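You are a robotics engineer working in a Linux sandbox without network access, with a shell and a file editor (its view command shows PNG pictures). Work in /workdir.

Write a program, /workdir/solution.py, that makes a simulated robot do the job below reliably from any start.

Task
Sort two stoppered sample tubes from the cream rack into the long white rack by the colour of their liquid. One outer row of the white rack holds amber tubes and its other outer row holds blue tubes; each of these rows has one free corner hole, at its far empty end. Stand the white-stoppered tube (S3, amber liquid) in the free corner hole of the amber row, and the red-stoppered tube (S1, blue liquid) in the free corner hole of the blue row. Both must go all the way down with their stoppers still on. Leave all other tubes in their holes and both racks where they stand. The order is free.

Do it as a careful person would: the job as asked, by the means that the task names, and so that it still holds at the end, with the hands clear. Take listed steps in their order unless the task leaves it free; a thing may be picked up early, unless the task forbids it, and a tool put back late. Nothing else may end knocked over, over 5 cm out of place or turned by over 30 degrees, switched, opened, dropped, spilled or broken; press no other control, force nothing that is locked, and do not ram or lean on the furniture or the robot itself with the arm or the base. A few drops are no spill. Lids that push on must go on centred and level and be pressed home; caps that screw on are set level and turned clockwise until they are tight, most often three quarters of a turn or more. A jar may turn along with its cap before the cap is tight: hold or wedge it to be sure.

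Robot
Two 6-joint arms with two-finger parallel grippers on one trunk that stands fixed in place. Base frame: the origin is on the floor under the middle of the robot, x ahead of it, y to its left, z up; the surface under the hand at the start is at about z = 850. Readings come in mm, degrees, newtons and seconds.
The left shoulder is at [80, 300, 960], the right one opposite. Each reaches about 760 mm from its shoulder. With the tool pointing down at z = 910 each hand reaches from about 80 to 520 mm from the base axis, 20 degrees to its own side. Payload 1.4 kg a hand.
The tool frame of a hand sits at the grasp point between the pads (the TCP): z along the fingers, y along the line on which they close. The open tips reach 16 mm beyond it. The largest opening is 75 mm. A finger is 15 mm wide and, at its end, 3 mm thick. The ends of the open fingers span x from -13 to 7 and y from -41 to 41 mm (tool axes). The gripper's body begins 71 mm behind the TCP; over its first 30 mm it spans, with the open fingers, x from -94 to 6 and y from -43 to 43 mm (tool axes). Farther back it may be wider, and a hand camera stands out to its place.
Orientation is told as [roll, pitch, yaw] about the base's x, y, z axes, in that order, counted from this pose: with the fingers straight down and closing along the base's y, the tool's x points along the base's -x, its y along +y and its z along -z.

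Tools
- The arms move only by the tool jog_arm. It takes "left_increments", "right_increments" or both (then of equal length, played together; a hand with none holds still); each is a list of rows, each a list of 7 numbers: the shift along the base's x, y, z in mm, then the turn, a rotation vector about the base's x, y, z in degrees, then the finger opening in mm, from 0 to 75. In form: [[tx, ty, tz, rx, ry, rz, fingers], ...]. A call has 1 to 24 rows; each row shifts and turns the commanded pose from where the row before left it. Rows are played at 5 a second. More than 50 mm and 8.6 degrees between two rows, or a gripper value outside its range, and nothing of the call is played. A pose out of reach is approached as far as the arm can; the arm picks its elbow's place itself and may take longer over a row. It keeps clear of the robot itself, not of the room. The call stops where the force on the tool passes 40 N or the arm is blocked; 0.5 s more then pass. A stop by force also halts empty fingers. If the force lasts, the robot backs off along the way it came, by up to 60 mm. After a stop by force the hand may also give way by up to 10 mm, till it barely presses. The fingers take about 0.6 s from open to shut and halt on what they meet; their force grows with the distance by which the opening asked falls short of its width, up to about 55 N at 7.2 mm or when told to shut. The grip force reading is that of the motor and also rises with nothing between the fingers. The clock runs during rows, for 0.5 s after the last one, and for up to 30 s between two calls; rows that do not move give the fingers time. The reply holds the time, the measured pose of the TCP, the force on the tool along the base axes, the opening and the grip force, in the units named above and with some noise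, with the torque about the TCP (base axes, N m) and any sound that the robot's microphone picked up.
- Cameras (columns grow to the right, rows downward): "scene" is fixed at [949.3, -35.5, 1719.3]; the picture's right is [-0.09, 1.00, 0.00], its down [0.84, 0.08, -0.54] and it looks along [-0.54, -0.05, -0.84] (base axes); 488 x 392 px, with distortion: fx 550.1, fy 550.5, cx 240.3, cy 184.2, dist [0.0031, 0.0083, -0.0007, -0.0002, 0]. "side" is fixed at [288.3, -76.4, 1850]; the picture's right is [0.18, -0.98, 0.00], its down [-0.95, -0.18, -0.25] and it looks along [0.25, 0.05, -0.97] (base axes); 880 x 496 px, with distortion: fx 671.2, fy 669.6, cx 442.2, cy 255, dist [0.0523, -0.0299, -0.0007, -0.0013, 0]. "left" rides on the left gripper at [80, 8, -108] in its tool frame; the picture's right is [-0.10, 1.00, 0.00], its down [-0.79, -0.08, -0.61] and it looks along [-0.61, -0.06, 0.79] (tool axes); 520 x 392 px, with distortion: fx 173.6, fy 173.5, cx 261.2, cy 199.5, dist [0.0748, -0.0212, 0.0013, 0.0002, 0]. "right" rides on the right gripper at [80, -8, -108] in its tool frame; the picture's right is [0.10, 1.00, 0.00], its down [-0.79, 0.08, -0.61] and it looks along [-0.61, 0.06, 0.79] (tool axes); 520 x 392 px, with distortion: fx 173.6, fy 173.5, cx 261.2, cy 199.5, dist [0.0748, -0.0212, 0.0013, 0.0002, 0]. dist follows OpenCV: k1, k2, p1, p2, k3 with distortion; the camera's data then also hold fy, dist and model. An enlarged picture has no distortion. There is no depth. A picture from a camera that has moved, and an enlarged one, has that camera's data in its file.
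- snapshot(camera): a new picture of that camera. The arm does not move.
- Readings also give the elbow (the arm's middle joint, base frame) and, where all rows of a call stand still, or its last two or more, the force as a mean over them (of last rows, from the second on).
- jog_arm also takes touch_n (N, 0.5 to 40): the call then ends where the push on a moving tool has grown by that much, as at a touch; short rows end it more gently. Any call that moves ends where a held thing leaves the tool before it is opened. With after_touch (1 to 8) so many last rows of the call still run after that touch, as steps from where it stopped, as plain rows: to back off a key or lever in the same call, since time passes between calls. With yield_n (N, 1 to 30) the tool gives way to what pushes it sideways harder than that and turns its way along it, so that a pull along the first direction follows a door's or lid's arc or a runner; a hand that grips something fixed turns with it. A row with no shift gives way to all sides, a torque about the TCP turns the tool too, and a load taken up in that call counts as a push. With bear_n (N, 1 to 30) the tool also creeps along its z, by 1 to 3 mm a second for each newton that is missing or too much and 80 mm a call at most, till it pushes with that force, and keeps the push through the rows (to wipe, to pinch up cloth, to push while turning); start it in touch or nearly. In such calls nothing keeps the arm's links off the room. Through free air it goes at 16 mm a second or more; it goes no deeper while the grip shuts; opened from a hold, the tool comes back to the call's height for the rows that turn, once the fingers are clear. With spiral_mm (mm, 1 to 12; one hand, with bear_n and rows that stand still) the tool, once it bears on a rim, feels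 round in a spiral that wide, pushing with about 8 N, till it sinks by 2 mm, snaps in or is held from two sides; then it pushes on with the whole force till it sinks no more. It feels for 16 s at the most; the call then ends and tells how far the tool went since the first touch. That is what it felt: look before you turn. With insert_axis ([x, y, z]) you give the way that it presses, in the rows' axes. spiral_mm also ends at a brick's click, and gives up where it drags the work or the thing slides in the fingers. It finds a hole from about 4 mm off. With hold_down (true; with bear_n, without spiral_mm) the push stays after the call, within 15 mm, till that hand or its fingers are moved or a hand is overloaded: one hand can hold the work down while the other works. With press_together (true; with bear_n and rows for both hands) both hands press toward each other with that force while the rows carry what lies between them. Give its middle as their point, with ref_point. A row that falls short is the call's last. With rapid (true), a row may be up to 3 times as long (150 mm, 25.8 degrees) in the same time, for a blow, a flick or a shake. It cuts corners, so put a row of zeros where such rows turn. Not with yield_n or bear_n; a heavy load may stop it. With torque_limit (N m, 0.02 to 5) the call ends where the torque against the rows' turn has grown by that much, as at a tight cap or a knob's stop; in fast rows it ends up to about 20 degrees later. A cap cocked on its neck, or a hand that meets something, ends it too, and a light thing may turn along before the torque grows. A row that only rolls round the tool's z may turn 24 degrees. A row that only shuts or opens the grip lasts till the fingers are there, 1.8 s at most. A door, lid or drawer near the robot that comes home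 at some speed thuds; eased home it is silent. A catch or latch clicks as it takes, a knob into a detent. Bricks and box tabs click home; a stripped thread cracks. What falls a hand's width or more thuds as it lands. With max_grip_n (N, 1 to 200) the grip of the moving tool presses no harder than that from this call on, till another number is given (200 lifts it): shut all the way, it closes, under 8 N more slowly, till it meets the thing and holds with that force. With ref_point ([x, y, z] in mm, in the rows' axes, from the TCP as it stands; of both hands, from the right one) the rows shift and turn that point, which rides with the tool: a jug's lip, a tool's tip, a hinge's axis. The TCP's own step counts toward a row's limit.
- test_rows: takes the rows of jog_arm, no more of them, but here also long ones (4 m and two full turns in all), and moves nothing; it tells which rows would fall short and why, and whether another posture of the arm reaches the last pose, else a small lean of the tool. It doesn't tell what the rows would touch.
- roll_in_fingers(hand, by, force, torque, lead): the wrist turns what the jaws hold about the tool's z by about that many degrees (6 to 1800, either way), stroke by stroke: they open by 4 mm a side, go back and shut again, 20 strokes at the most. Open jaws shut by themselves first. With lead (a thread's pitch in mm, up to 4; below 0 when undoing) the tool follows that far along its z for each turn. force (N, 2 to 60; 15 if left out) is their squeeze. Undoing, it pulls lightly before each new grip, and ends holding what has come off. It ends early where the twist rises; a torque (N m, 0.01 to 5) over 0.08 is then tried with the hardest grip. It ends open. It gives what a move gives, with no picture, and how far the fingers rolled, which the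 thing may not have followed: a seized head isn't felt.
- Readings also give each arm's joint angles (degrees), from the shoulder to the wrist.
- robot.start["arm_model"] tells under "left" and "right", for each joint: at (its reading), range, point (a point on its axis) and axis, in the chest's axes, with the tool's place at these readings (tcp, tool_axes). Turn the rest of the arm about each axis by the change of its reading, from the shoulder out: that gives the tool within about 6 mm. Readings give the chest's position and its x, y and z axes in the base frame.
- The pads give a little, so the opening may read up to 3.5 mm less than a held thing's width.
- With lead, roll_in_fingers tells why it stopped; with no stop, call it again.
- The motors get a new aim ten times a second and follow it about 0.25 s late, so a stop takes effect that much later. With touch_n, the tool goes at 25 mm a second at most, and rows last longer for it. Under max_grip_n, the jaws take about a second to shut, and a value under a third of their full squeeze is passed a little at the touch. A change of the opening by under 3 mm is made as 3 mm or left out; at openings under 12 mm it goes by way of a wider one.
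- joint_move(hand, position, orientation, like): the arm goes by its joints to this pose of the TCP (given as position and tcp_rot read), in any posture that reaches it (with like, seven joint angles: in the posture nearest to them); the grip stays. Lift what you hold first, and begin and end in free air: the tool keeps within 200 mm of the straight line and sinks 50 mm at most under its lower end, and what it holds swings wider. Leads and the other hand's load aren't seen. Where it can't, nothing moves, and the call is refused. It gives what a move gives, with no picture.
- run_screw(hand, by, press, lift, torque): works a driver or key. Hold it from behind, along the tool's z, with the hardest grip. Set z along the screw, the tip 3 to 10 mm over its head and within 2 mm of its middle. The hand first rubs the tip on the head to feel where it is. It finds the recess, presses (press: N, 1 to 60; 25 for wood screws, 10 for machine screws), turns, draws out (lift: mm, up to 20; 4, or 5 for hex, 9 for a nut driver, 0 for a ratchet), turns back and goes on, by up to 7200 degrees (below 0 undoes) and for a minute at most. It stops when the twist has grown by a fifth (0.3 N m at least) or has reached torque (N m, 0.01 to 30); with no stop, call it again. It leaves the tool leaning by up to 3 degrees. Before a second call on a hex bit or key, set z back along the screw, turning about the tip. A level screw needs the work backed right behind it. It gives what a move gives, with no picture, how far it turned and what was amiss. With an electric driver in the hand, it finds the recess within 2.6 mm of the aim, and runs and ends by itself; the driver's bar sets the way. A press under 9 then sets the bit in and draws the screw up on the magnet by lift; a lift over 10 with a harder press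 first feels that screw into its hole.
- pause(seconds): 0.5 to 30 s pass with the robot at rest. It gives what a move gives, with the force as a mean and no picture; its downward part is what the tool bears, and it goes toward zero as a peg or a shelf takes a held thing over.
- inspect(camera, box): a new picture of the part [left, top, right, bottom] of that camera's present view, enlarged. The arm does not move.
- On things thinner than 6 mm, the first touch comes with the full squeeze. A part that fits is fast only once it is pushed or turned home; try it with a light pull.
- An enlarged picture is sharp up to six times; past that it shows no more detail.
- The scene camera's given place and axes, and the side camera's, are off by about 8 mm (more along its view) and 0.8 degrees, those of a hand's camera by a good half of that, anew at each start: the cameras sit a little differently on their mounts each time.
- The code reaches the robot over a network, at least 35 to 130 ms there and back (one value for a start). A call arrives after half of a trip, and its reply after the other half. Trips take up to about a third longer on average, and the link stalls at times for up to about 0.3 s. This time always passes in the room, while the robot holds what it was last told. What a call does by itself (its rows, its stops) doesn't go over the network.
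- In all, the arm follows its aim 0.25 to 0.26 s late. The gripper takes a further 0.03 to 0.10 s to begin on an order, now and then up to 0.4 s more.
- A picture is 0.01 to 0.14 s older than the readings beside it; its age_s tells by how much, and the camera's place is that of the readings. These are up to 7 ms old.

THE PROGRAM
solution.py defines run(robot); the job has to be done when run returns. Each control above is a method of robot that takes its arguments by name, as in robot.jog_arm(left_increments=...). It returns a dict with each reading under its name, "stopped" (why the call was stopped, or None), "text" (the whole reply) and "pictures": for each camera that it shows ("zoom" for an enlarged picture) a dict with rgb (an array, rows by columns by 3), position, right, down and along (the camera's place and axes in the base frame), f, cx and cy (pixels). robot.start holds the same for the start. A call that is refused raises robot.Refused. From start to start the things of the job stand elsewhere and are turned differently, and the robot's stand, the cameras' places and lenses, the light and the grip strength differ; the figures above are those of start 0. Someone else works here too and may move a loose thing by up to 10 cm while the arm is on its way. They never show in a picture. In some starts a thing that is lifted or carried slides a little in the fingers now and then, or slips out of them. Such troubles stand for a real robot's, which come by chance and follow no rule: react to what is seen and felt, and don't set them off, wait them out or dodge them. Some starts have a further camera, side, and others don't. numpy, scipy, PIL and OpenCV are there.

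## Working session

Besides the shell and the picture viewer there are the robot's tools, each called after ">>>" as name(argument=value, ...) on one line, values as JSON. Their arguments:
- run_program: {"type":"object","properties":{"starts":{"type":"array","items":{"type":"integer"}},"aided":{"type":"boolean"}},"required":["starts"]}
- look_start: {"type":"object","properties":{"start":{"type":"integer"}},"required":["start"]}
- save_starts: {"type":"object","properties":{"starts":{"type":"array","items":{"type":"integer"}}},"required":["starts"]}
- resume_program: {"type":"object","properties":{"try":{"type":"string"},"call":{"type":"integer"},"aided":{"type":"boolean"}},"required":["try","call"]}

Start 0 reads:
time_s: 0.0
left_position: [396.8, 300.0, 885.6]
left_tcp_rot: [0.4, 0.0, -0.5]
left_wrist_force: [-0.7, -1.0, -0.4]
left_wrist_torque: [0.0, 0.02, 0.01]
left_gripper_width: 75.0
left_finger_force: 0.2
left_joint angles: [0.3, 26.6, 0.0, 93.2, 60.1, 90.4, -0.3]
left_elbow: [198.0, 299.1, 1195.9]
right_position: [393.5, -299.9, 884.2]
right_tcp_rot: [-0.5, 0.8, 0.5]
right_wrist_force: [-1.2, -0.6, 0.0]
right_wrist_torque: [-0.03, -0.04, -0.01]
right_gripper_width: 75.0
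right_finger_force: 0.1
right_joint angles: [0.2, 26.9, 0.0, 93.4, 60.6, 90.5, -0.3]
right_elbow: [199.0, -299.1, 1195.9]
chest position: [0.0, -0.1, 959.9]
chest axes: [[1.0, 0.0, 0.0], [0.0, 1.0, 0.0], [0.0, 0.0, 1.0]]
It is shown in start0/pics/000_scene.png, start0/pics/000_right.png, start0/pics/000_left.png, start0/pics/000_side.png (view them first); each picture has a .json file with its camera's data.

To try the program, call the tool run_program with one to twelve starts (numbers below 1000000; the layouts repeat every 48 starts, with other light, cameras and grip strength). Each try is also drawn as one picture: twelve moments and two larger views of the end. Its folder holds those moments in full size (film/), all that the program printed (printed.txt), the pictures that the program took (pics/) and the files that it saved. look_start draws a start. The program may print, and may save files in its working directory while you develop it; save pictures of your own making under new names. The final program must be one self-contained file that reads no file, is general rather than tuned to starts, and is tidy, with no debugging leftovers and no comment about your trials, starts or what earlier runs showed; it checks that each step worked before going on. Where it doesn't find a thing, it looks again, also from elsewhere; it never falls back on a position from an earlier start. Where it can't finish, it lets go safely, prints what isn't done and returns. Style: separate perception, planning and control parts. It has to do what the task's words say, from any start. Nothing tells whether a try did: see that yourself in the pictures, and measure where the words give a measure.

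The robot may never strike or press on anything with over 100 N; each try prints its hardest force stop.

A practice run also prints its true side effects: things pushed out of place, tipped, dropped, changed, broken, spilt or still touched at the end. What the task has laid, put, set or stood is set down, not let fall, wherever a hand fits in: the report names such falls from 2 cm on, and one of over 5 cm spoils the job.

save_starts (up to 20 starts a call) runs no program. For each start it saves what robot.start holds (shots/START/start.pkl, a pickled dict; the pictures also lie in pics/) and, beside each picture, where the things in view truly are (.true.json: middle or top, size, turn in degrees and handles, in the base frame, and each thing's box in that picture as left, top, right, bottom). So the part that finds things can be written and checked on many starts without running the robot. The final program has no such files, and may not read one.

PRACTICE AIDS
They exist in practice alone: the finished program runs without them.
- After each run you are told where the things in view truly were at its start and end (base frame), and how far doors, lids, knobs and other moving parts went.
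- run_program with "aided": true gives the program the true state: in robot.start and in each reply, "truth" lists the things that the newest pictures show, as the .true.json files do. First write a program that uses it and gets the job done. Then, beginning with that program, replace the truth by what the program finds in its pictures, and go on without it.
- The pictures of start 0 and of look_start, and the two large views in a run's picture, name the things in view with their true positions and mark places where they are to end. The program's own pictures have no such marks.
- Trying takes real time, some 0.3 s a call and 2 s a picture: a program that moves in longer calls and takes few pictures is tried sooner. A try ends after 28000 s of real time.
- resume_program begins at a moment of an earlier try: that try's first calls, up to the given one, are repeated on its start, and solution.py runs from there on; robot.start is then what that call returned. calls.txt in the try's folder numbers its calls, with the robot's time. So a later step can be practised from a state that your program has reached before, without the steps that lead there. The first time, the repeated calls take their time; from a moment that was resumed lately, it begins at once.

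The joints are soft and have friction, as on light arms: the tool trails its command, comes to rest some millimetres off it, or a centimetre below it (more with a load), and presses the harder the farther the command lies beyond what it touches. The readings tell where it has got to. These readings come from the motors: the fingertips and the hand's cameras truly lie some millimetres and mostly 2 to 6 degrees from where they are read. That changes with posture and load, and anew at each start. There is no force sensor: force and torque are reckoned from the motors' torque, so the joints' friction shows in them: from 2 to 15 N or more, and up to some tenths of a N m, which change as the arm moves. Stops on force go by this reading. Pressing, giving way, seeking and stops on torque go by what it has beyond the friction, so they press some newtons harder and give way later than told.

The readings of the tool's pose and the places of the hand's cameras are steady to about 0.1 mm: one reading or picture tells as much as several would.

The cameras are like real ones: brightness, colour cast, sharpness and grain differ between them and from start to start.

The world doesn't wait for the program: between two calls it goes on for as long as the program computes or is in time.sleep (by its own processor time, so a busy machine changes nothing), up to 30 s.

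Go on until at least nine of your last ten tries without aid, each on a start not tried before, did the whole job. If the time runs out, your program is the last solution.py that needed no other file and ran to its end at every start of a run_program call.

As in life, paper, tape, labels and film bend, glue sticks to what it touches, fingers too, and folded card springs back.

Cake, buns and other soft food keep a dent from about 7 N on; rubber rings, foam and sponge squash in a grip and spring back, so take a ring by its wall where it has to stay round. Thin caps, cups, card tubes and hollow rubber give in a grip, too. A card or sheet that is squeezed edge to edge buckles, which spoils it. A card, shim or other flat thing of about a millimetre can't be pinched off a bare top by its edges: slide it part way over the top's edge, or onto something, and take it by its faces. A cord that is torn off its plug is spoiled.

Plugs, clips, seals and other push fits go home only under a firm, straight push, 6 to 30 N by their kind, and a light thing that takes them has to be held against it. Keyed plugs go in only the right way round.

```bash
cd /workdir; ls -laR . | head -50; for f in start0/pics/*.json; do echo $f; cat $f; echo; done; python3 -V; nproc; free -g
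```

```text
.:
total 16
drwxr-xr-x  4 agent agent 4096 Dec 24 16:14 .
drwxr-xr-x 22 root  root  4096 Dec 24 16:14 ..
drwxr-xr-x  2 agent agent 4096 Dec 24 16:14 pics
drwxr-xr-x  3 agent agent 4096 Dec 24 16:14 start0

./pics:
total 8
drwxr-xr-x 2 agent agent 4096 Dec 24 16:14 .
drwxr-xr-x 4 agent agent 4096 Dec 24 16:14 ..

./start0:
total 12
drwxr-xr-x 3 agent agent 4096 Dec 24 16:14 .
drwxr-xr-x 4 agent agent 4096 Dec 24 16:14 ..
drwxr-xr-x 2 agent agent 4096 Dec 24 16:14 pics

./start0/pics:
total 1408
drwxr-xr-x 2 agent agent   4096 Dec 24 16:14 .
drwxr-xr-x 3 agent agent   4096 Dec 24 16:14 ..
-rw-r--r-- 1 agent agent    274 Jan  1  1970 000_left.json
-rw-r--r-- 1 agent agent 308489 Jan  1  1970 000_left.png
-rw-r--r-- 1 agent agent    270 Jan  1  1970 000_right.json
-rw-r--r-- 1 agent agent 270704 Jan  1  1970 000_right.png
-rw-r--r-- 1 agent agent    275 Jan  1  1970 000_scene.json
-rw-r--r-- 1 agent agent 265130 Jan  1  1970 000_scene.png
-rw-r--r-- 1 agent agent    275 Jan  1  1970 000_side.json
-rw-r--r-- 1 agent agent 564809 Jan  1  1970 000_side.png
start0/pics/000_left.json
{"position": [317.1, 307.9, 993.2], "right": [0.1067, 0.9943, 0.0064], "down": [0.7857, -0.0882, 0.6123], "along": [0.6094, -0.0603, -0.7907], "f": 173.6, "cx": 261.2, "cy": 199.5, "fy": 173.5, "dist": [0.0748, -0.0212, 0.0013, 0.0002, 0], "model": "radial", "age_s": 0.018}
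start0/pics/000_right.json
{"position": [315.3, -308.5, 993.9], "right": [-0.1066, 0.9943, -0.0075], "down": [0.795, 0.0898, 0.6], "along": [0.5971, 0.058, -0.7999], "f": 173.6, "cx": 261.2, "cy": 199.5, "fy": 173.5, "dist": [0.0748, -0.0212, 0.0013, 0.0002, 0], "model": "radial", "age_s": 0.036}
start0/pics/000_scene.json
{"position": [949.3, -35.5, 1719.3], "right": [-0.0914, 0.9958, 0.0], "down": [0.8353, 0.0766, -0.5445], "along": [-0.5422, -0.0498, -0.8388], "f": 550.1, "cx": 240.3, "cy": 184.2, "fy": 550.5, "dist": [0.0031, 0.0083, -0.0007, -0.0002, 0], "model": "radial", "age_s": 0.079}
start0/pics/000_side.json
{"position": [288.3, -76.4, 1850.0], "right": [0.1811, -0.9835, 0.0], "down": [-0.952, -0.1754, -0.2507], "along": [0.2466, 0.0454, -0.9681], "f": 671.2, "cx": 442.2, "cy": 255.0, "fy": 669.6, "dist": [0.0523, -0.0299, -0.0007, -0.0013, 0], "model": "radial", "age_s": 0.097}
Python 3.13.15
2
               total        used        free      shared  buff/cache   available
Mem:               3           0           3           0           0           3
Swap:              0           0           0
```

View /workdir/start0/pics/000_scene.png

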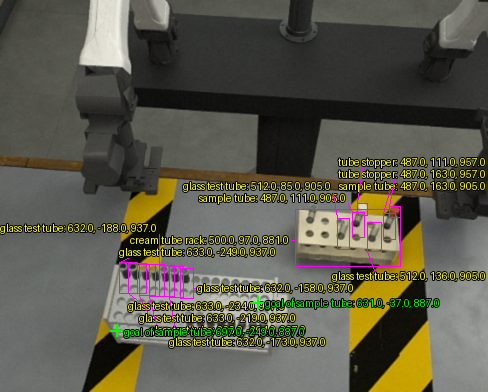

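View /workdir/start0/pics/000_side.png

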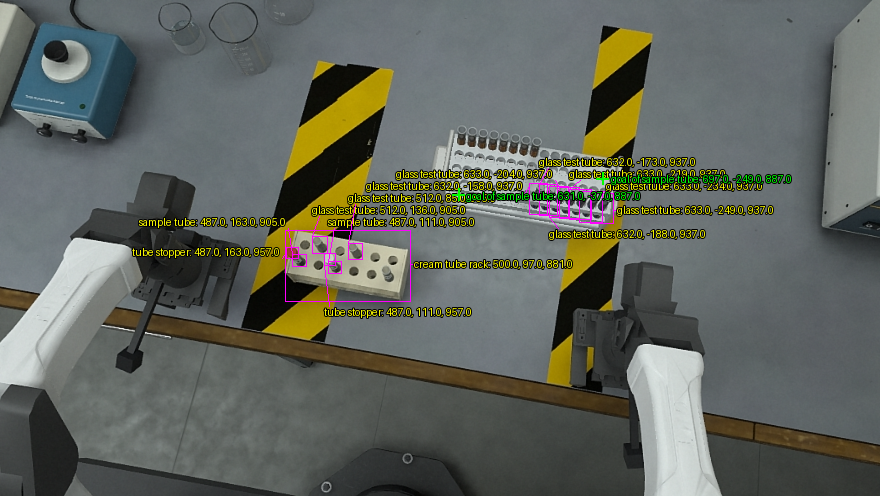

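View /workdir/start0/pics/000_left.png

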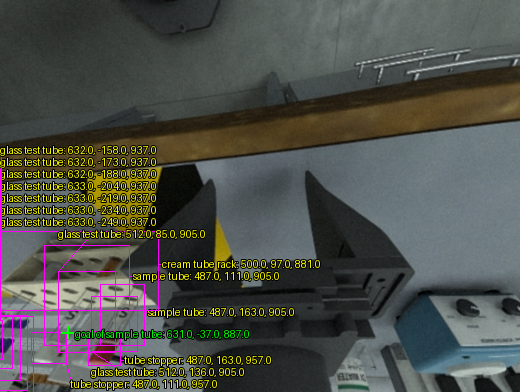

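View /workdir/start0/pics/000_right.png

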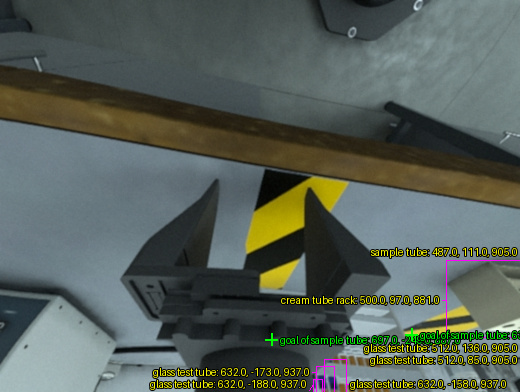

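>>> save_starts(starts=[0,1,2,3,4,5,6,7,8,9,10,11,12,13,14,15,16,17,18,19])

```text
shots/0: start.pkl, pics/000_scene.true.json, pics/000_right.true.json, pics/000_left.true.json, pics/000_side.true.json
shots/1: start.pkl, pics/000_scene.true.json, pics/000_right.true.json, pics/000_left.true.json, pics/000_side.true.json
shots/2: start.pkl, pics/000_scene.true.json, pics/000_right.true.json, pics/000_left.true.json, pics/000_side.true.json
shots/3: start.pkl, pics/000_scene.true.json, pics/000_right.true.json, pics/000_left.true.json, pics/000_side.true.json
shots/4: start.pkl, pics/000_scene.true.json, pics/000_right.true.json, pics/000_left.true.json, pics/000_side.true.json
shots/5: start.pkl, pics/000_scene.true.json, pics/000_right.true.json, pics/000_left.true.json, pics/000_side.true.json
shots/6: start.pkl, pics/000_scene.true.json, pics/000_right.true.json, pics/000_left.true.json, pics/000_side.true.json
shots/7: start.pkl, pics/000_scene.true.json, pics/000_right.true.json, pics/000_left.true.json, pics/000_side.true.json
shots/8: start.pkl, pics/000_scene.true.json, pics/000_right.true.json, pics/000_left.true.json, pics/000_side.true.json
shots/9: start.pkl, pics/000_scene.true.json, pics/000_right.true.json, pics/000_left.true.json, pics/000_side.true.json
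shots/10: start.pkl, pics/000_scene.true.json, pics/000_right.true.json, pics/000_left.true.json, pics/000_side.true.json
shots/11: start.pkl, pics/000_scene.true.json, pics/000_right.true.json, pics/000_left.true.json, pics/000_side.true.json
shots/12: start.pkl, pics/000_scene.true.json, pics/000_right.true.json, pics/000_left.true.json, pics/000_side.true.json
shots/13: start.pkl, pics/000_scene.true.json, pics/000_right.true.json, pics/000_left.true.json, pics/000_side.true.json
shots/14: start.pkl, pics/000_scene.true.json, pics/000_right.true.json, pics/000_left.true.json, pics/000_side.true.json
shots/15: start.pkl, pics/000_scene.true.json, pics/000_right.true.json, pics/000_left.true.json, pics/000_side.true.json
shots/16: start.pkl, pics/000_scene.true.json, pics/000_right.true.json, pics/000_left.true.json, pics/000_side.true.json
shots/17: start.pkl, pics/000_scene.true.json, pics/000_right.true.json, pics/000_left.true.json, pics/000_side.true.json
shots/18: start.pkl, pics/000_scene.true.json, pics/000_right.true.json, pics/000_left.true.json, pics/000_side.true.json
shots/19: start.pkl, pics/000_scene.true.json, pics/000_right.true.json, pics/000_left.true.json, pics/000_side.true.json
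```

```bash
cd /workdir; ls -R shots/0; python3 -c "
import pickle,json
d=pickle.load(open('shots/0/start.pkl','rb'))
for k,v in d.items():
    if k=='pictures':
        for c,p in v.items(): print(c,{a:(b if a!='rgb' else b.shape) for a,b in p.items()})
    else: print(k,':',v)
for c in ['scene','side']:
  t=json.load(open(f'shots/0/pics/000_{c}.true.json'))
  print(type(t))
  for x in (t if isinstance(t,list) else t.items()): print(x)
"
```

```text
shots/0:
pics
start.pkl

shots/0/pics:
000_left.json
000_left.png
000_left.true.json
000_right.json
000_right.png
000_right.true.json
000_scene.json
000_scene.png
000_scene.true.json
000_side.json
000_side.png
000_side.true.json
stopped : None
text : time_s: 0.0
left_position: [396.8, 300.0, 885.6]
left_tcp_rot: [0.4, 0.0, -0.5]
left_wrist_force: [-0.7, -1.0, -0.4]
left_wrist_torque: [0.0, 0.02, 0.01]
left_gripper_width: 75.0
left_finger_force: 0.2
left_joint angles: [0.3, 26.6, 0.0, 93.2, 60.1, 90.4, -0.3]
left_elbow: [198.0, 299.1, 1195.9]
right_position: [393.5, -299.9, 884.2]
right_tcp_rot: [-0.5, 0.8, 0.5]
right_wrist_force: [-1.2, -0.6, 0.0]
right_wrist_torque: [-0.03, -0.04, -0.01]
right_gripper_width: 75.0
right_finger_force: 0.1
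right_joint angles: [0.2, 26.9, 0.0, 93.4, 60.6, 90.5, -0.3]
right_elbow: [199.0, -299.1, 1195.9]
chest position: [0.0, -0.1, 959.9]
chest axes: [[1.0, 0.0, 0.0], [0.0, 1.0, 0.0], [0.0, 0.0, 1.0]]
time_s : 0.0
left_position : [396.8, 300.0, 885.6]
left_tcp_rot : [0.4, 0.0, -0.5]
left_wrist_force : [-0.7, -1.0, -0.4]
left_wrist_torque : [0.0, 0.02, 0.01]
left_gripper_width : 75.0
left_finger_force : 0.2
left_joint angles : [0.3, 26.6, 0.0, 93.2, 60.1, 90.4, -0.3]
left_elbow : [198.0, 299.1, 1195.9]
right_position : [393.5, -299.9, 884.2]
right_tcp_rot : [-0.5, 0.8, 0.5]
right_wrist_force : [-1.2, -0.6, 0.0]
right_wrist_torque : [-0.03, -0.04, -0.01]
right_gripper_width : 75.0
right_finger_force : 0.1
right_joint angles : [0.2, 26.9, 0.0, 93.4, 60.6, 90.5, -0.3]
right_elbow : [199.0, -299.1, 1195.9]
chest position : [0.0, -0.1, 959.9]
chest axes : [[1.0, 0.0, 0.0], [0.0, 1.0, 0.0], [0.0, 0.0, 1.0]]
scene {'position': array([ 949.3,  -35.5, 1719.3]), 'right': array([-0.0914,  0.9958,  0.    ]), 'down': array([ 0.8353,  0.0766, -0.5445]), 'along': array([-0.5422, -0.0498, -0.8388]), 'f': 550.1, 'cx': 240.3, 'cy': 184.2, 'fy': 550.5, 'dist': array([ 0.0031,  0.0083, -0.0007, -0.0002,  0.    ]), 'model': 'radial', 'age_s': 0.079, 'rgb': (392, 488, 3)}
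right {'position': array([ 315.3, -308.5,  993.9]), 'right': array([-0.1066,  0.9943, -0.0075]), 'down': array([0.795 , 0.0898, 0.6   ]), 'along': array([ 0.5971,  0.058 , -0.7999]), 'f': 173.6, 'cx': 261.2, 'cy': 199.5, 'fy': 173.5, 'dist': array([ 0.0748, -0.0212,  0.0013,  0.0002,  0.    ]), 'model': 'radial', 'age_s': 0.036, 'rgb': (392, 520, 3)}
left {'position': array([317.1, 307.9, 993.2]), 'right': array([0.1067, 0.9943, 0.0064]), 'down': array([ 0.7857, -0.0882,  0.6123]), 'along': array([ 0.6094, -0.0603, -0.7907]), 'f': 173.6, 'cx': 261.2, 'cy': 199.5, 'fy': 173.5, 'dist': array([ 0.0748, -0.0212,  0.0013,  0.0002,  0.    ]), 'model': 'radial', 'age_s': 0.018, 'rgb': (392, 520, 3)}
side {'position': array([ 288.3,  -76.4, 1850. ]), 'right': array([ 0.1811, -0.9835,  0.    ]), 'down': array([-0.952 , -0.1754, -0.2507]), 'along': array([ 0.2466,  0.0454, -0.9681]), 'f': 671.2, 'cx': 442.2, 'cy': 255.0, 'fy': 669.6, 'dist': array([ 0.0523, -0.0299, -0.0007, -0.0013,  0.    ]), 'model': 'radial', 'age_s': 0.097, 'rgb': (496, 880, 3)}
arm_model : {'left': {'at': [0.26, 26.65, 0.0, 93.22, 60.12, 90.43, -0.27], 'range': [[-148.0, 173.0], [-88.0, 118.0], [0.0, 0.0], [2.0, 175.0], [-88.0, 88.0], [2.0, 178.0], [-118.0, 118.0]], 'point': [[60.0, 300.0, -40.9], [80.0, 299.9, 0.0], [80.0, 299.9, 0.0], [198.4, 299.4, 236.0], [440.7, 298.3, 166.0], [480.3, 298.1, 92.0], [440.8, 298.6, 56.7]], 'axis': [[0.0, 0.0, -1.0], [0.0045, 1.0, 0.0], [0.0, 0.0, 0.0], [0.0045, 1.0, 0.0], [0.0045, 1.0, 0.0], [1.0, -0.0045, 0.0003], [-0.0003, -0.0075, 1.0]], 'slides': [False, False, False, False, False, False, False], 'tcp': [396.8, 300.0, -74.3], 'tool_axes': [[-1.0, 0.0091, -0.0002], [0.0091, 0.9999, 0.0075], [0.0003, 0.0075, -1.0]]}, 'right': {'at': [0.25, 26.86, 0.0, 93.41, 60.57, 90.46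, -0.27], 'range': [[-148.0, 173.0], [-88.0, 118.0], [0.0, 0.0], [2.0, 175.0], [-88.0, 88.0], [2.0, 178.0], [-118.0, 118.0]], 'point': [[60.0, -300.0, -40.9], [80.0, -299.9, 0.0], [80.0, -299.9, 0.0], [199.3, -299.4, 235.5], [441.1, -298.3, 163.8], [479.5, -298.2, 89.3], [439.5, -298.6, 54.6]], 'axis': [[0.0, 0.0, 1.0], [-0.0044, 1.0, 0.0], [0.0, 0.0, 0.0], [-0.0044, 1.0, 0.0], [-0.0044, 1.0, 0.0], [-0.9999, -0.0044, 0.0146], [-0.0145, -0.0081, -0.9999]], 'slides': [False, False, False, False, False, False, False], 'tcp': [393.6, -300.1, -75.8], 'tool_axes': [[-0.9999, -0.0091, 0.0146], [-0.0092, 0.9999, -0.008], [-0.0145, -0.0081, -0.9999]]}}
<class 'dict'>
('time_s', 0.0)
('things', [{'name': 'sample tube', 'centre': [487.0, 111.0, 905.0], 'size': [12.0, 12.0, 100.0], 'yaw': -90.0, 'tilt': 1, 'foot_top_z': [855.0, 955.0], 'box': [352, 212, 364, 237]}, {'name': 'white rack back row hole 15', 'top': [697.0, -249.0, 887.0], 'size': [14.0, 14.0], 'yaw': -90.0}, {'name': 'sample tube', 'centre': [487.0, 163.0, 905.0], 'size': [12.0, 12.0, 100.0], 'yaw': -90.0, 'tilt': 1, 'foot_top_z': [855.0, 955.0], 'box': [383, 213, 395, 239]}, {'name': 'white rack front row hole 1', 'top': [631.0, -37.0, 887.0], 'size': [14.0, 14.0], 'yaw': -90.0}, {'name': 'tube stopper', 'centre': [487.0, 163.0, 957.0], 'size': [14.0, 14.0, 19.0], 'yaw': -90.0, 'tilt': 1, 'foot_top_z': [947.0, 966.0], 'box': [389, 206, 400, 217]}, {'name': 'glass test tube', 'centre': [512.0, 136.0, 905.0], 'size': [12.0, 12.0, 100.0], 'yaw': -90.0, 'tilt': 1, 'foot_top_z': [855.0, 955.0], 'box': [367, 222, 381, 251]}, {'name': 'tube stopper', 'centre': [487.0, 111.0, 957.0], 'size': [14.0, 14.0, 19.0], 'yaw': -90.0, 'tilt': 1, 'foot_top_z': [947.0, 966.0], 'box': [357, 203, 367, 215]}, {'name': 'cream tube rack', 'centre':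 [500.0, 97.0, 881.0], 'size': [168.0, 66.0, 62.0], 'yaw': -90.0, 'tilt': 0, 'foot_top_z': [850.0, 912.0], 'box': [295, 209, 400, 266]}, {'name': 'glass test tube', 'centre': [512.0, 85.0, 905.0], 'size': [12.0, 12.0, 100.0], 'yaw': -90.0, 'tilt': 1, 'foot_top_z': [855.0, 955.0], 'box': [337, 218, 349, 249]}, {'name': 'glass test tube', 'centre': [633.0, -249.0, 937.0], 'size': [12.0, 12.0, 100.0], 'yaw': -90.0, 'tilt': 1, 'foot_top_z': [887.0, 988.0], 'box': [119, 262, 137, 293]}, {'name': 'glass test tube', 'centre': [633.0, -234.0, 937.0], 'size': [12.0, 12.0, 100.0], 'yaw': -90.0, 'tilt': 1, 'foot_top_z': [887.0, 988.0], 'box': [128, 263, 146, 293]}, {'name': 'glass test tube', 'centre': [633.0, -219.0, 937.0], 'size': [12.0, 12.0, 100.0], 'yaw': -90.0, 'tilt': 1, 'foot_top_z': [887.0, 988.0], 'box': [139, 264, 155, 295]}, {'name': 'glass test tube', 'centre': [633.0, -204.0, 937.0], 'size': [12.0, 12.0, 100.0], 'yaw': -90.0, 'tilt': 1, 'foot_top_z': [887.0, 988.0], 'box': [149, 264, 164, 296]}, {'name': 'glass test tube', 'centre': [632.0, -188.0, 937.0], 'size': [12.0, 12.0, 100.0], 'yaw': -90.0, 'tilt': 1, 'foot_top_z': [887.0, 988.0], 'box': [159, 265, 174, 296]}, {'name': 'glass test tube', 'centre': [632.0, -173.0, 937.0], 'size': [12.0, 12.0, 100.0], 'yaw': -90.0, 'tilt': 1, 'foot_top_z': [887.0, 988.0], 'box': [169, 266, 183, 297]}, {'name': 'glass test tube', 'centre': [632.0, -158.0, 937.0], 'size': [12.0, 12.0, 100.0], 'yaw': -90.0, 'tilt': 1, 'foot_top_z': [887.0, 988.0], 'box': [180, 268, 193, 298]}])
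<class 'dict'>
('time_s', 0.0)
('things', [{'name': 'sample tube', 'centre': [487.0, 111.0, 905.0], 'size': [12.0, 12.0, 100.0], 'yaw': -90.0, 'tilt': 1, 'foot_top_z': [855.0, 955.0], 'box': [328, 261, 341, 273]}, {'name': 'white rack back row hole 15', 'top': [697.0, -249.0, 887.0], 'size': [14.0, 14.0], 'yaw': -90.0}, {'name': 'sample tube', 'centre': [487.0, 163.0, 905.0], 'size': [12.0, 12.0, 100.0], 'yaw': -90.0, 'tilt': 1, 'foot_top_z': [855.0, 955.0], 'box': [292, 254, 306, 266]}, {'name': 'white rack front row hole 1', 'top': [631.0, -37.0, 887.0], 'size': [14.0, 14.0], 'yaw': -90.0}, {'name': 'tube stopper', 'centre': [487.0, 163.0, 957.0], 'size': [14.0, 14.0, 19.0], 'yaw': -90.0, 'tilt': 1, 'foot_top_z': [947.0, 966.0], 'box': [286, 247, 298, 258]}, {'name': 'glass test tube', 'centre': [512.0, 136.0, 905.0], 'size': [12.0, 12.0, 100.0], 'yaw': -90.0, 'tilt': 1, 'foot_top_z': [855.0, 955.0], 'box': [312, 236, 327, 253]}, {'name': 'tube stopper', 'centre': [487.0, 111.0, 957.0], 'size': [14.0, 14.0, 19.0], 'yaw': -90.0, 'tilt': 1, 'foot_top_z': [947.0, 966.0], 'box': [324, 253, 335, 265]}, {'name': 'cream tube rack', 'centre': [500.0, 97.0, 881.0], 'size': [168.0, 66.0, 62.0], 'yaw': -90.0, 'tilt': 0, 'foot_top_z': [850.0, 912.0], 'box': [285, 230, 410, 301]}, {'name': 'glass test tube', 'centre': [512.0, 85.0, 905.0], 'size': [12.0, 12.0, 100.0], 'yaw': -90.0, 'tilt': 1, 'foot_top_z': [855.0, 955.0], 'box': [348, 243, 362, 259]}, {'name': 'glass test tube', 'centre': [633.0, -249.0, 937.0], 'size': [12.0, 12.0, 100.0], 'yaw': -90.0, 'tilt': 1, 'foot_top_z': [887.0, 988.0], 'box': [590, 193, 613, 223]}, {'name': 'glass test tube', 'centre': [633.0, -234.0, 937.0], 'size': [12.0, 12.0, 100.0], 'yaw': -90.0, 'tilt': 1, 'foot_top_z': [887.0, 988.0], 'box': [579, 191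, 602, 222]}, {'name': 'glass test tube', 'centre': [633.0, -219.0, 937.0], 'size': [12.0, 12.0, 100.0], 'yaw': -90.0, 'tilt': 1, 'foot_top_z': [887.0, 988.0], 'box': [569, 189, 591, 219]}, {'name': 'glass test tube', 'centre': [633.0, -204.0, 937.0], 'size': [12.0, 12.0, 100.0], 'yaw': -90.0, 'tilt': 1, 'foot_top_z': [887.0, 988.0], 'box': [559, 187, 579, 218]}, {'name': 'glass test tube', 'centre': [632.0, -188.0, 937.0], 'size': [12.0, 12.0, 100.0], 'yaw': -90.0, 'tilt': 1, 'foot_top_z': [887.0, 988.0], 'box': [549, 186, 568, 217]}, {'name': 'glass test tube', 'centre': [632.0, -173.0, 937.0], 'size': [12.0, 12.0, 100.0], 'yaw': -90.0, 'tilt': 1, 'foot_top_z': [887.0, 988.0], 'box': [539, 184, 557, 215]}, {'name': 'glass test tube', 'centre': [632.0, -158.0, 937.0], 'size': [12.0, 12.0, 100.0], 'yaw': -90.0, 'tilt': 1, 'foot_top_z': [887.0, 988.0], 'box': [529, 183, 547, 214]}])
```

>>> save_starts(starts=[20,21,22,23,24,25,26,27,28,29,30,31,32,33,34,35,36,37,38,39])

```text
shots/20: start.pkl, pics/000_scene.true.json, pics/000_right.true.json, pics/000_left.true.json, pics/000_side.true.json
shots/21: start.pkl, pics/000_scene.true.json, pics/000_right.true.json, pics/000_left.true.json, pics/000_side.true.json
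shots/22: start.pkl, pics/000_scene.true.json, pics/000_right.true.json, pics/000_left.true.json, pics/000_side.true.json
shots/23: start.pkl, pics/000_scene.true.json, pics/000_right.true.json, pics/000_left.true.json, pics/000_side.true.json
shots/24: start.pkl, pics/000_scene.true.json, pics/000_right.true.json, pics/000_left.true.json, pics/000_side.true.json
shots/25: start.pkl, pics/000_scene.true.json, pics/000_right.true.json, pics/000_left.true.json, pics/000_side.true.json
shots/26: start.pkl, pics/000_scene.true.json, pics/000_right.true.json, pics/000_left.true.json, pics/000_side.true.json
shots/27: start.pkl, pics/000_scene.true.json, pics/000_right.true.json, pics/000_left.true.json, pics/000_side.true.json
shots/28: start.pkl, pics/000_scene.true.json, pics/000_right.true.json, pics/000_left.true.json, pics/000_side.true.json
shots/29: start.pkl, pics/000_scene.true.json, pics/000_right.true.json, pics/000_left.true.json, pics/000_side.true.json
shots/30: start.pkl, pics/000_scene.true.json, pics/000_right.true.json, pics/000_left.true.json, pics/000_side.true.json
shots/31: start.pkl, pics/000_scene.true.json, pics/000_right.true.json, pics/000_left.true.json, pics/000_side.true.json
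shots/32: start.pkl, pics/000_scene.true.json, pics/000_right.true.json, pics/000_left.true.json, pics/000_side.true.json
shots/33: start.pkl, pics/000_scene.true.json, pics/000_right.true.json, pics/000_left.true.json, pics/000_side.true.json
shots/34: start.pkl, pics/000_scene.true.json, pics/000_right.true.json, pics/000_left.true.json, pics/000_side.true.json
shots/35: start.pkl, pics/000_scene.true.json, pics/000_right.true.json, pics/000_left.true.json, pics/000_side.true.json
shots/36: start.pkl, pics/000_scene.true.json, pics/000_right.true.json, pics/000_left.true.json, pics/000_side.true.json
shots/37: start.pkl, pics/000_scene.true.json, pics/000_right.true.json, pics/000_left.true.json, pics/000_side.true.json
shots/38: start.pkl, pics/000_scene.true.json, pics/000_right.true.json, pics/000_left.true.json, pics/000_side.true.json
shots/39: start.pkl, pics/000_scene.true.json, pics/000_right.true.json, pics/000_left.true.json, pics/000_side.true.json
```

```bash
cd /workdir; cat > summ.py <<'E'
import pickle,json,glob,os,numpy as np
for s in range(48):
    if not os.path.exists(f'shots/{s}'): continue
    d=pickle.load(open(f'shots/{s}/start.pkl','rb'))
    things={}
    for c in d['pictures']:
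        for t in json.load(open(f'shots/{s}/pics/000_{c}.true.json'))['things']:
            things[(t['name'],tuple(t.get('centre',t.get('top'))))]=t
    o=f"{s} {list(d['pictures'])} L{d['left_position']} R{d['right_position']} chest{d['chest position']}\n   "
    for (n,p),t in sorted(things.items()):
        if n in('glass test tube','tube stopper'): continue
        o+=f" {n} {[int(x) for x in p]} y{t['yaw']};"
    print(o)
E
python3 summ.py
```

```text
0 ['scene', 'right', 'left', 'side'] L[396.8, 300.0, 885.6] R[393.5, -299.9, 884.2] chest[0.0, -0.1, 959.9]
    cream tube rack [500, 97, 881] y-90.0; sample tube [487, 111, 905] y-90.0; sample tube [487, 163, 905] y-90.0; white rack back row hole 15 [697, -249, 887] y-90.0; white rack front row hole 1 [631, -37, 887] y-90.0;Traceback (most recent call last):
  File "/workdir/summ.py", line 12, in <module>
    o+=f" {n} {[int(x) for x in p]} y{t['yaw']};"
                                      ~^^^^^^^
KeyError: 'yaw'
```

```bash
cd /workdir; mkdir -p v; cat > mont.py <<'E'
import pickle,cv2,numpy as np,sys
cam=sys.argv[1]; ss=[int(x) for x in sys.argv[3:]]
ims=[]
for s in ss:
    d=pickle.load(open(f'shots/{s}/start.pkl','rb'))
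    im=d['pictures'][cam]['rgb'].copy(); cv2.putText(im,str(s),(5,20),0,0.7,(255,0,0),2); ims.append(im)
n=3 if cam!='side' else 2
H=max(i.shape[0] for i in ims);W=max(i.shape[1] for i in ims)
ims=[np.pad(i,((0,H-i.shape[0]),(0,W-i.shape[1]),(0,0))) for i in ims]
while len(ims)%n: ims.append(ims[0]*0)
cv2.imwrite(sys.argv[2],np.vstack([np.hstack(ims[i:i+n]) for i in range(0,len(ims),n)])[:,:,::-1])
E
python3 mont.py scene v/a.png 0 1 2 3 4 5 6 7 8; python3 mont.py side v/b.png 0 1 2 3
```

```text
(no output)
```

```bash
cd /workdir; sed -i "s/t\['yaw'\]/t.get('yaw')/" summ.py; python3 summ.py | sed 's/white rack//g; s/sample tube/S/g; s/cream tube rack/cream/; s/.scene., .right., .left.//'
```

```text
0 [, 'side'] L[396.8, 300.0, 885.6] R[393.5, -299.9, 884.2] chest[0.0, -0.1, 959.9]
    cream [500, 97, 881] y-90.0; S [487, 111, 905] y-90.0; S [487, 163, 905] y-90.0;  back row hole 15 [697, -249, 887] y-90.0;  front row hole 1 [631, -37, 887] y-90.0;
1 [, 'side'] L[397.5, 298.6, 885.7] R[398.3, -300.6, 884.6] chest[0.1, -0.0, 960.0]
    blank tube [559, 126, 905] y-90.0; cream [572, 190, 881] y-90.0; S [559, 204, 905] y-90.0; S [559, 256, 905] y-90.0; vortex mixer speed dial [578, 598, 883] yNone;  back row hole 15 [769, -156, 887] y-90.0;  front row hole 1 [703, 56, 887] y-90.0;
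2 [, 'side'] L[306.7, 300.5, 885.7] R[398.4, -300.7, 884.7] chest[0.1, -0.0, 960.1]
    blank tube [437, 169, 905] y-90.0; cream [450, 233, 881] y-90.0; S [437, 247, 905] y-90.0; S [437, 299, 905] y-90.0;  back row hole 15 [647, -114, 887] y-90.0;  front row hole 1 [581, 98, 887] y-90.0;
3 [, 'side'] L[397.9, 303.0, 885.0] R[398.1, -303.3, 883.7] chest[0.0, -0.0, 960.0]
    blank tube [533, 126, 905] y-90.0; cream [546, 190, 881] y-90.0; S [533, 204, 905] y-90.0; S [533, 256, 905] y-90.0; vortex mixer speed dial [578, 598, 883] yNone;  back row hole 15 [743, -156, 887] y-90.0;  front row hole 1 [677, 56, 887] y-90.0;
4 [, 'side'] L[399.3, 302.6, 885.6] R[397.6, -297.5, 884.3] chest[-0.1, 0.1, 960.0]
    cream [450, 63, 881] y-90.0; S [437, 77, 905] y-90.0; S [437, 129, 905] y-90.0;  back row hole 15 [647, -283, 887] y-90.0;  front row hole 1 [581, -71, 887] y-90.0; white test tube rack [614, -168, 908] y-90.0;
5 [, 'side'] L[396.6, 300.4, 885.5] R[395.9, -300.0, 884.2] chest[-0.0, -0.0, 960.0]
    blank tube [611, 26, 905] y-90.0; cream [624, 90, 881] y-90.0; S [611, 104, 905] y-90.0; S [611, 156, 905] y-90.0; vortex mixer [665, 525, 893] y-90.0; vortex mixer cup [677, 525, 951] yNone; vortex mixer mode dial [578, 553, 883] yNone; vortex mixer speed dial [578, 498, 883] yNone;  back row hole 15 [821, -256, 887] y-90.0;  front row hole 1 [755, -44, 887] y-90.0;
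6 [, 'side'] L[306.3, 298.1, 885.2] R[397.7, -303.1, 884.3] chest[0.2, 0.1, 960.0]
    blank tube [437, 199, 905] y-90.0; cream [450, 263, 881] y-90.0; S [437, 277, 905] y-90.0; S [437, 329, 905] y-90.0;  back row hole 15 [647, -83, 887] y-90.0;  front row hole 1 [581, 129, 887] y-90.0;
7 [, 'side'] L[186.7, 624.2, 887.4] R[393.8, -299.7, 884.6] chest[0.1, -0.0, 960.0]
    blank tube [437, 327, 905] y-90.0; controller power switch [637, -544, 913] yNone; controller test button [635, -609, 909] yNone; cream [450, 391, 881] y-90.0; S [437, 405, 905] y-90.0; S [437, 457, 905] y-90.0; vortex mixer mode dial [578, 703, 883] yNone; vortex mixer speed dial [578, 648, 883] yNone;  back row hole 15 [647, 45, 887] y-90.0;  front row hole 1 [581, 257, 887] y-90.0;
8 [, 'side'] L[397.0, 297.0, 884.5] R[395.8, -297.5, 884.0] chest[-0.1, 0.1, 959.9]
    blank tube [437, 78, 905] y-90.0; cream [450, 142, 881] y-90.0; S [437, 156, 905] y-90.0; S [437, 208, 905] y-90.0;  back row hole 15 [647, -204, 887] y-90.0;  front row hole 1 [581, 8, 887] y-90.0;
9 [, 'side'] L[398.2, 300.2, 885.9] R[397.2, -301.6, 884.3] chest[-0.0, -0.1, 960.0]
    blank tube [383, 76, 905] y-90.0; cream [396, 140, 881] y-90.0; S [383, 154, 905] y-90.0; S [383, 206, 905] y-90.0;  back row hole 15 [592, -206, 887] y-90.0;  front row hole 1 [526, 6, 887] y-90.0;
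10 [, 'side'] L[398.8, 300.7, 885.8] R[397.5, -300.7, 884.7] chest[0.1, 0.1, 960.0]
    cream [450, 104, 881] y-90.0; S [437, 118, 905] y-90.0; S [437, 170, 905] y-90.0;  back row hole 15 [647, -243, 887] y-90.0;  front row hole 1 [581, -31, 887] y-90.0;
11 [, 'side'] L[308.5, 300.9, 886.4] R[399.1, -300.6, 884.6] chest[-0.0, -0.1, 960.1]
    blank tube [437, 137, 905] y-90.0; cream [450, 201, 881] y-90.0; S [437, 215, 905] y-90.0; S [437, 267, 905] y-90.0;  back row hole 15 [647, -146, 887] y-90.0;  front row hole 1 [581, 66, 887] y-90.0;
12 [, 'side'] L[311.2, 299.0, 888.3] R[397.2, -299.9, 885.2] chest[0.0, 0.0, 959.8]
    blank tube [487, 173, 905] y-90.0; cream [500, 237, 881] y-90.0; S [487, 251, 905] y-90.0; S [487, 303, 905] y-90.0;  back row hole 15 [697, -109, 887] y-90.0;  front row hole 1 [631, 103, 887] y-90.0;
13 [, 'side'] L[499.4, 300.7, 891.1] R[397.3, -300.1, 884.7] chest[0.0, -0.1, 960.1]
    blank tube [366, 126, 905] y-90.0; cream [379, 190, 881] y-90.0; S [366, 204, 905] y-90.0; S [366, 256, 905] y-90.0;  back row hole 15 [575, -156, 887] y-90.0;  front row hole 1 [509, 56, 887] y-90.0;
14 [, 'side'] L[307.5, 300.3, 884.9] R[398.1, -297.5, 884.6] chest[-0.0, -0.1, 959.8]
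    blank tube [437, 183, 905] y-90.0; cream [450, 247, 881] y-90.0; S [437, 261, 905] y-90.0; S [437, 313, 905] y-90.0;  back row hole 15 [647, -99, 887] y-90.0;  front row hole 1 [581, 113, 887] y-90.0;
15 [, 'side'] L[398.3, 300.1, 885.7] R[396.1, -302.7, 884.5] chest[0.1, 0.1, 959.9]
    blank tube [437, 53, 905] y-90.0; cream [450, 117, 881] y-90.0; S [437, 131, 905] y-90.0; S [437, 183, 905] y-90.0;  back row hole 15 [647, -229, 887] y-90.0;  front row hole 1 [581, -17, 887] y-90.0;
16 [, 'side'] L[305.9, 299.9, 884.8] R[397.2, -300.1, 884.5] chest[-0.1, 0.1, 960.0]
    blank tube [437, 203, 905] y-90.0; cream [450, 267, 881] y-90.0; S [437, 281, 905] y-90.0; S [437, 333, 905] y-90.0;  back row hole 15 [647, -79, 887] y-90.0;  front row hole 1 [581, 133, 887] y-90.0;
17 [, 'side'] L[399.9, 302.2, 885.1] R[396.6, -302.5, 884.6] chest[-0.1, -0.0, 960.1]
    cream [517, 90, 881] y-90.0; S [504, 104, 905] y-90.0; S [504, 156, 905] y-90.0; vortex mixer speed dial [578, 498, 883] yNone;  back row hole 15 [714, -256, 887] y-90.0;  front row hole 1 [648, -44, 887] y-90.0;
18 [, 'side'] L[396.9, 302.7, 885.4] R[398.5, -300.3, 884.7] chest[-0.2, -0.1, 959.9]
    cream [450, 119, 881] y-90.0; S [437, 133, 905] y-90.0; S [437, 185, 905] y-90.0; vortex mixer mode dial [578, 453, 883] yNone; vortex mixer speed dial [578, 398, 883] yNone;  back row hole 15 [647, -227, 887] y-90.0;  front row hole 1 [581, -15, 887] y-90.0;
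19 [, 'side'] L[306.1, 299.6, 884.9] R[397.1, -300.5, 884.8] chest[0.1, -0.1, 959.8]
    blank tube [454, 126, 905] y-90.0; cream [467, 190, 881] y-90.0; S [454, 204, 905] y-90.0; S [454, 256, 905] y-90.0;  back row hole 15 [664, -156, 887] y-90.0;  front row hole 1 [598, 56, 887] y-90.0;
20 [, 'side'] L[398.1, 299.9, 886.3] R[393.9, -301.3, 885.1] chest[-0.0, 0.0, 960.1]
    blank tube [437, 58, 905] y-90.0; cream [450, 122, 881] y-90.0; S [437, 136, 905] y-90.0; S [437, 188, 905] y-90.0;  back row hole 15 [647, -225, 887] y-90.0;  front row hole 1 [581, -13, 887] y-90.0;
21 [, 'side'] L[498.3, 303.5, 869.9] R[397.5, -301.1, 884.6] chest[0.1, 0.1, 960.2]
    blank tube [395, 126, 905] y-90.0; cream [408, 190, 881] y-90.0; S [395, 204, 905] y-90.0; S [395, 256, 905] y-90.0;  back row hole 15 [604, -156, 887] y-90.0;  front row hole 1 [538, 56, 887] y-90.0;
22 [, 'side'] L[396.4, 302.9, 885.4] R[396.9, -301.5, 884.3] chest[-0.2, 0.1, 960.1]
    blank tube [437, 68, 905] y-90.0; cream [450, 132, 881] y-90.0; S [437, 146, 905] y-90.0; S [437, 198, 905] y-90.0;  back row hole 15 [647, -214, 887] y-90.0;  front row hole 1 [581, -2, 887] y-90.0;
23 [, 'side'] L[305.6, 301.5, 884.8] R[398.3, -298.2, 884.2] chest[0.1, -0.1, 960.0]
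    blank tube [432, 176, 905] y-90.0; cream [445, 240, 881] y-90.0; S [432, 254, 905] y-90.0; S [432, 306, 905] y-90.0;  back row hole 15 [642, -106, 887] y-90.0;  front row hole 1 [576, 106, 887] y-90.0;
24 [, 'side'] L[396.8, 298.4, 886.7] R[397.8, -299.3, 884.8] chest[-0.2, 0.0, 959.9]
    blank tube [437, 55, 905] y-90.0; cream [450, 119, 881] y-90.0; S [437, 133, 905] y-90.0; S [437, 185, 905] y-90.0;  back row hole 15 [647, -227, 887] y-90.0;  front row hole 1 [581, -15, 887] y-90.0;
25 [, 'side'] L[398.1, 300.0, 884.8] R[396.8, -302.9, 884.3] chest[-0.0, 0.1, 959.9]
    blank tube [475, 76, 905] y-90.0; cream [488, 140, 881] y-90.0; S [475, 154, 905] y-90.0; S [475, 206, 905] y-90.0;  back row hole 15 [685, -206, 887] y-90.0;  front row hole 1 [619, 6, 887] y-90.0;
26 [, 'side'] L[186.7, 624.9, 886.8] R[396.5, -297.7, 884.3] chest[-0.1, 0.1, 960.0]
    blank tube [437, 359, 905] y-90.0; controller power switch [637, -544, 913] yNone; controller reset button [633, -654, 909] yNone; controller test button [635, -609, 909] yNone; cream [450, 423, 881] y-90.0; S [437, 437, 905] y-90.0; S [437, 489, 905] y-90.0; vortex mixer mode dial [578, 703, 883] yNone; vortex mixer speed dial [578, 648, 883] yNone;  back row hole 15 [647, 77, 887] y-90.0;  front row hole 1 [581, 289, 887] y-90.0;
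27 [, 'side'] L[397.3, 299.0, 885.9] R[398.0, -299.8, 884.5] chest[0.0, -0.1, 960.0]
    blank tube [612, 126, 905] y-90.0; controller power switch [637, -594, 913] yNone; cream [625, 190, 881] y-90.0; lab beaker [780, 390, 897] y-70.0; S [612, 204, 905] y-90.0; S [612, 256, 905] y-90.0; vortex mixer mode dial [578, 653, 883] yNone; vortex mixer speed dial [578, 598, 883] yNone;  back row hole 15 [822, -156, 887] y-90.0;  front row hole 1 [756, 56, 887] y-90.0;
28 [, 'side'] L[396.3, 299.1, 886.9] R[397.1, -302.8, 884.4] chest[0.0, -0.0, 960.0]
    blank tube [437, 62, 905] y-90.0; cream [450, 126, 881] y-90.0; S [437, 140, 905] y-90.0; S [437, 192, 905] y-90.0;  back row hole 15 [647, -221, 887] y-90.0;  front row hole 1 [581, -9, 887] y-90.0;
29 [, 'side'] L[399.7, 298.7, 884.1] R[398.1, -297.0, 883.6] chest[-0.1, -0.1, 960.0]
    blank tube [530, 126, 905] y-90.0; cream [543, 190, 881] y-90.0; S [530, 204, 905] y-90.0; S [530, 256, 905] y-90.0; vortex mixer speed dial [578, 598, 883] yNone;  back row hole 15 [739, -156, 887] y-90.0;  front row hole 1 [673, 56, 887] y-90.0;
30 [, 'side'] L[217.3, 612.6, 886.9] R[394.0, -299.2, 884.3] chest[0.0, 0.0, 960.0]
    controller power switch [637, -594, 913] yNone; cream [450, 325, 881] y-90.0; S [437, 339, 905] y-90.0; S [437, 391, 905] y-90.0; vortex mixer mode dial [578, 653, 883] yNone; vortex mixer speed dial [578, 598, 883] yNone;  back row hole 15 [647, -21, 887] y-90.0;  front row hole 1 [581, 191, 887] y-90.0;
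31 [, 'side'] L[398.1, 299.2, 886.0] R[399.3, -300.9, 884.8] chest[0.1, -0.0, 960.0]
    blank tube [574, 176, 905] y-90.0; controller power switch [637, -544, 913] yNone; controller test button [635, -609, 909] yNone; cream [587, 240, 881] y-90.0; S [574, 254, 905] y-90.0; S [574, 306, 905] y-90.0; vortex mixer speed dial [578, 648, 883] yNone;  back row hole 15 [784, -106, 887] y-90.0;  front row hole 1 [718, 106, 887] y-90.0;
32 [, 'side'] L[207.8, 617.0, 887.4] R[394.3, -298.7, 884.7] chest[0.0, -0.1, 960.0]
    controller power switch [637, -594, 913] yNone; cream [450, 344, 881] y-90.0; S [437, 358, 905] y-90.0; S [437, 410, 905] y-90.0; vortex mixer mode dial [578, 653, 883] yNone; vortex mixer speed dial [578, 598, 883] yNone;  back row hole 15 [647, -2, 887] y-90.0;  front row hole 1 [581, 210, 887] y-90.0;
33 [, 'side'] L[499.4, 297.8, 891.3] R[398.5, -300.6, 884.4] chest[-0.1, 0.2, 960.0]
    blank tube [374, 126, 905] y-90.0; cream [387, 190, 881] y-90.0; S [374, 204, 905] y-90.0; S [374, 256, 905] y-90.0;  back row hole 15 [584, -156, 887] y-90.0;  front row hole 1 [518, 56, 887] y-90.0;
34 [, 'side'] L[394.1, 299.8, 887.6] R[397.7, -303.0, 884.5] chest[0.0, 0.1, 960.1]
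    blank tube [437, 81, 905] y-90.0; cream [450, 145, 881] y-90.0; S [437, 159, 905] y-90.0; S [437, 211, 905] y-90.0; vortex mixer mode dial [578, 453, 883] yNone; vortex mixer speed dial [578, 398, 883] yNone;  back row hole 15 [647, -201, 887] y-90.0;  front row hole 1 [581, 11, 887] y-90.0;
35 [, 'side'] L[398.0, 303.1, 885.5] R[396.1, -301.9, 884.3] chest[0.1, 0.1, 960.2]
    blank tube [567, 26, 905] y-90.0; cream [580, 90, 881] y-90.0; S [567, 104, 905] y-90.0; S [567, 156, 905] y-90.0; vortex mixer mode dial [578, 553, 883] yNone; vortex mixer speed dial [578, 498, 883] yNone;  back row hole 15 [777, -256, 887] y-90.0;  front row hole 1 [711, -44, 887] y-90.0;
36 [, 'side'] L[306.0, 299.1, 884.3] R[397.2, -302.4, 883.1] chest[0.0, 0.1, 959.8]
    blank tube [437, 198, 905] y-90.0; cream [450, 262, 881] y-90.0; S [437, 276, 905] y-90.0; S [437, 328, 905] y-90.0;  back row hole 15 [647, -84, 887] y-90.0;  front row hole 1 [581, 128, 887] y-90.0;
37 [, 'side'] L[396.5, 303.2, 885.6] R[398.2, -300.4, 884.7] chest[0.1, 0.0, 959.9]
    blank tube [608, 126, 905] y-90.0; controller power switch [637, -594, 913] yNone; cream [621, 190, 881] y-90.0; lab beaker [780, 390, 897] y-70.0; S [608, 204, 905] y-90.0; S [608, 256, 905] y-90.0; vortex mixer mode dial [578, 653, 883] yNone; vortex mixer speed dial [578, 598, 883] yNone;  back row hole 15 [818, -156, 887] y-90.0;  front row hole 1 [752, 56, 887] y-90.0;
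38 [, 'side'] L[398.5, 299.7, 885.0] R[397.3, -302.6, 882.9] chest[0.0, 0.1, 960.0]
    blank tube [437, 83, 905] y-90.0; cream [450, 147, 881] y-90.0; S [437, 161, 905] y-90.0; S [437, 213, 905] y-90.0; vortex mixer speed dial [578, 498, 883] yNone;  front row hole 1 [581, 13, 887] y-90.0;
39 [, 'side'] L[393.8, 298.0, 888.9] R[396.8, -297.4, 884.0] chest[-0.0, -0.0, 960.0]
    blank tube [539, 126, 905] y-90.0; cream [552, 190, 881] y-90.0; S [539, 204, 905] y-90.0; S [539, 256, 905] y-90.0;  back row hole 15 [749, -156, 887] y-90.0;  front row hole 1 [683, 56, 887] y-90.0;
```

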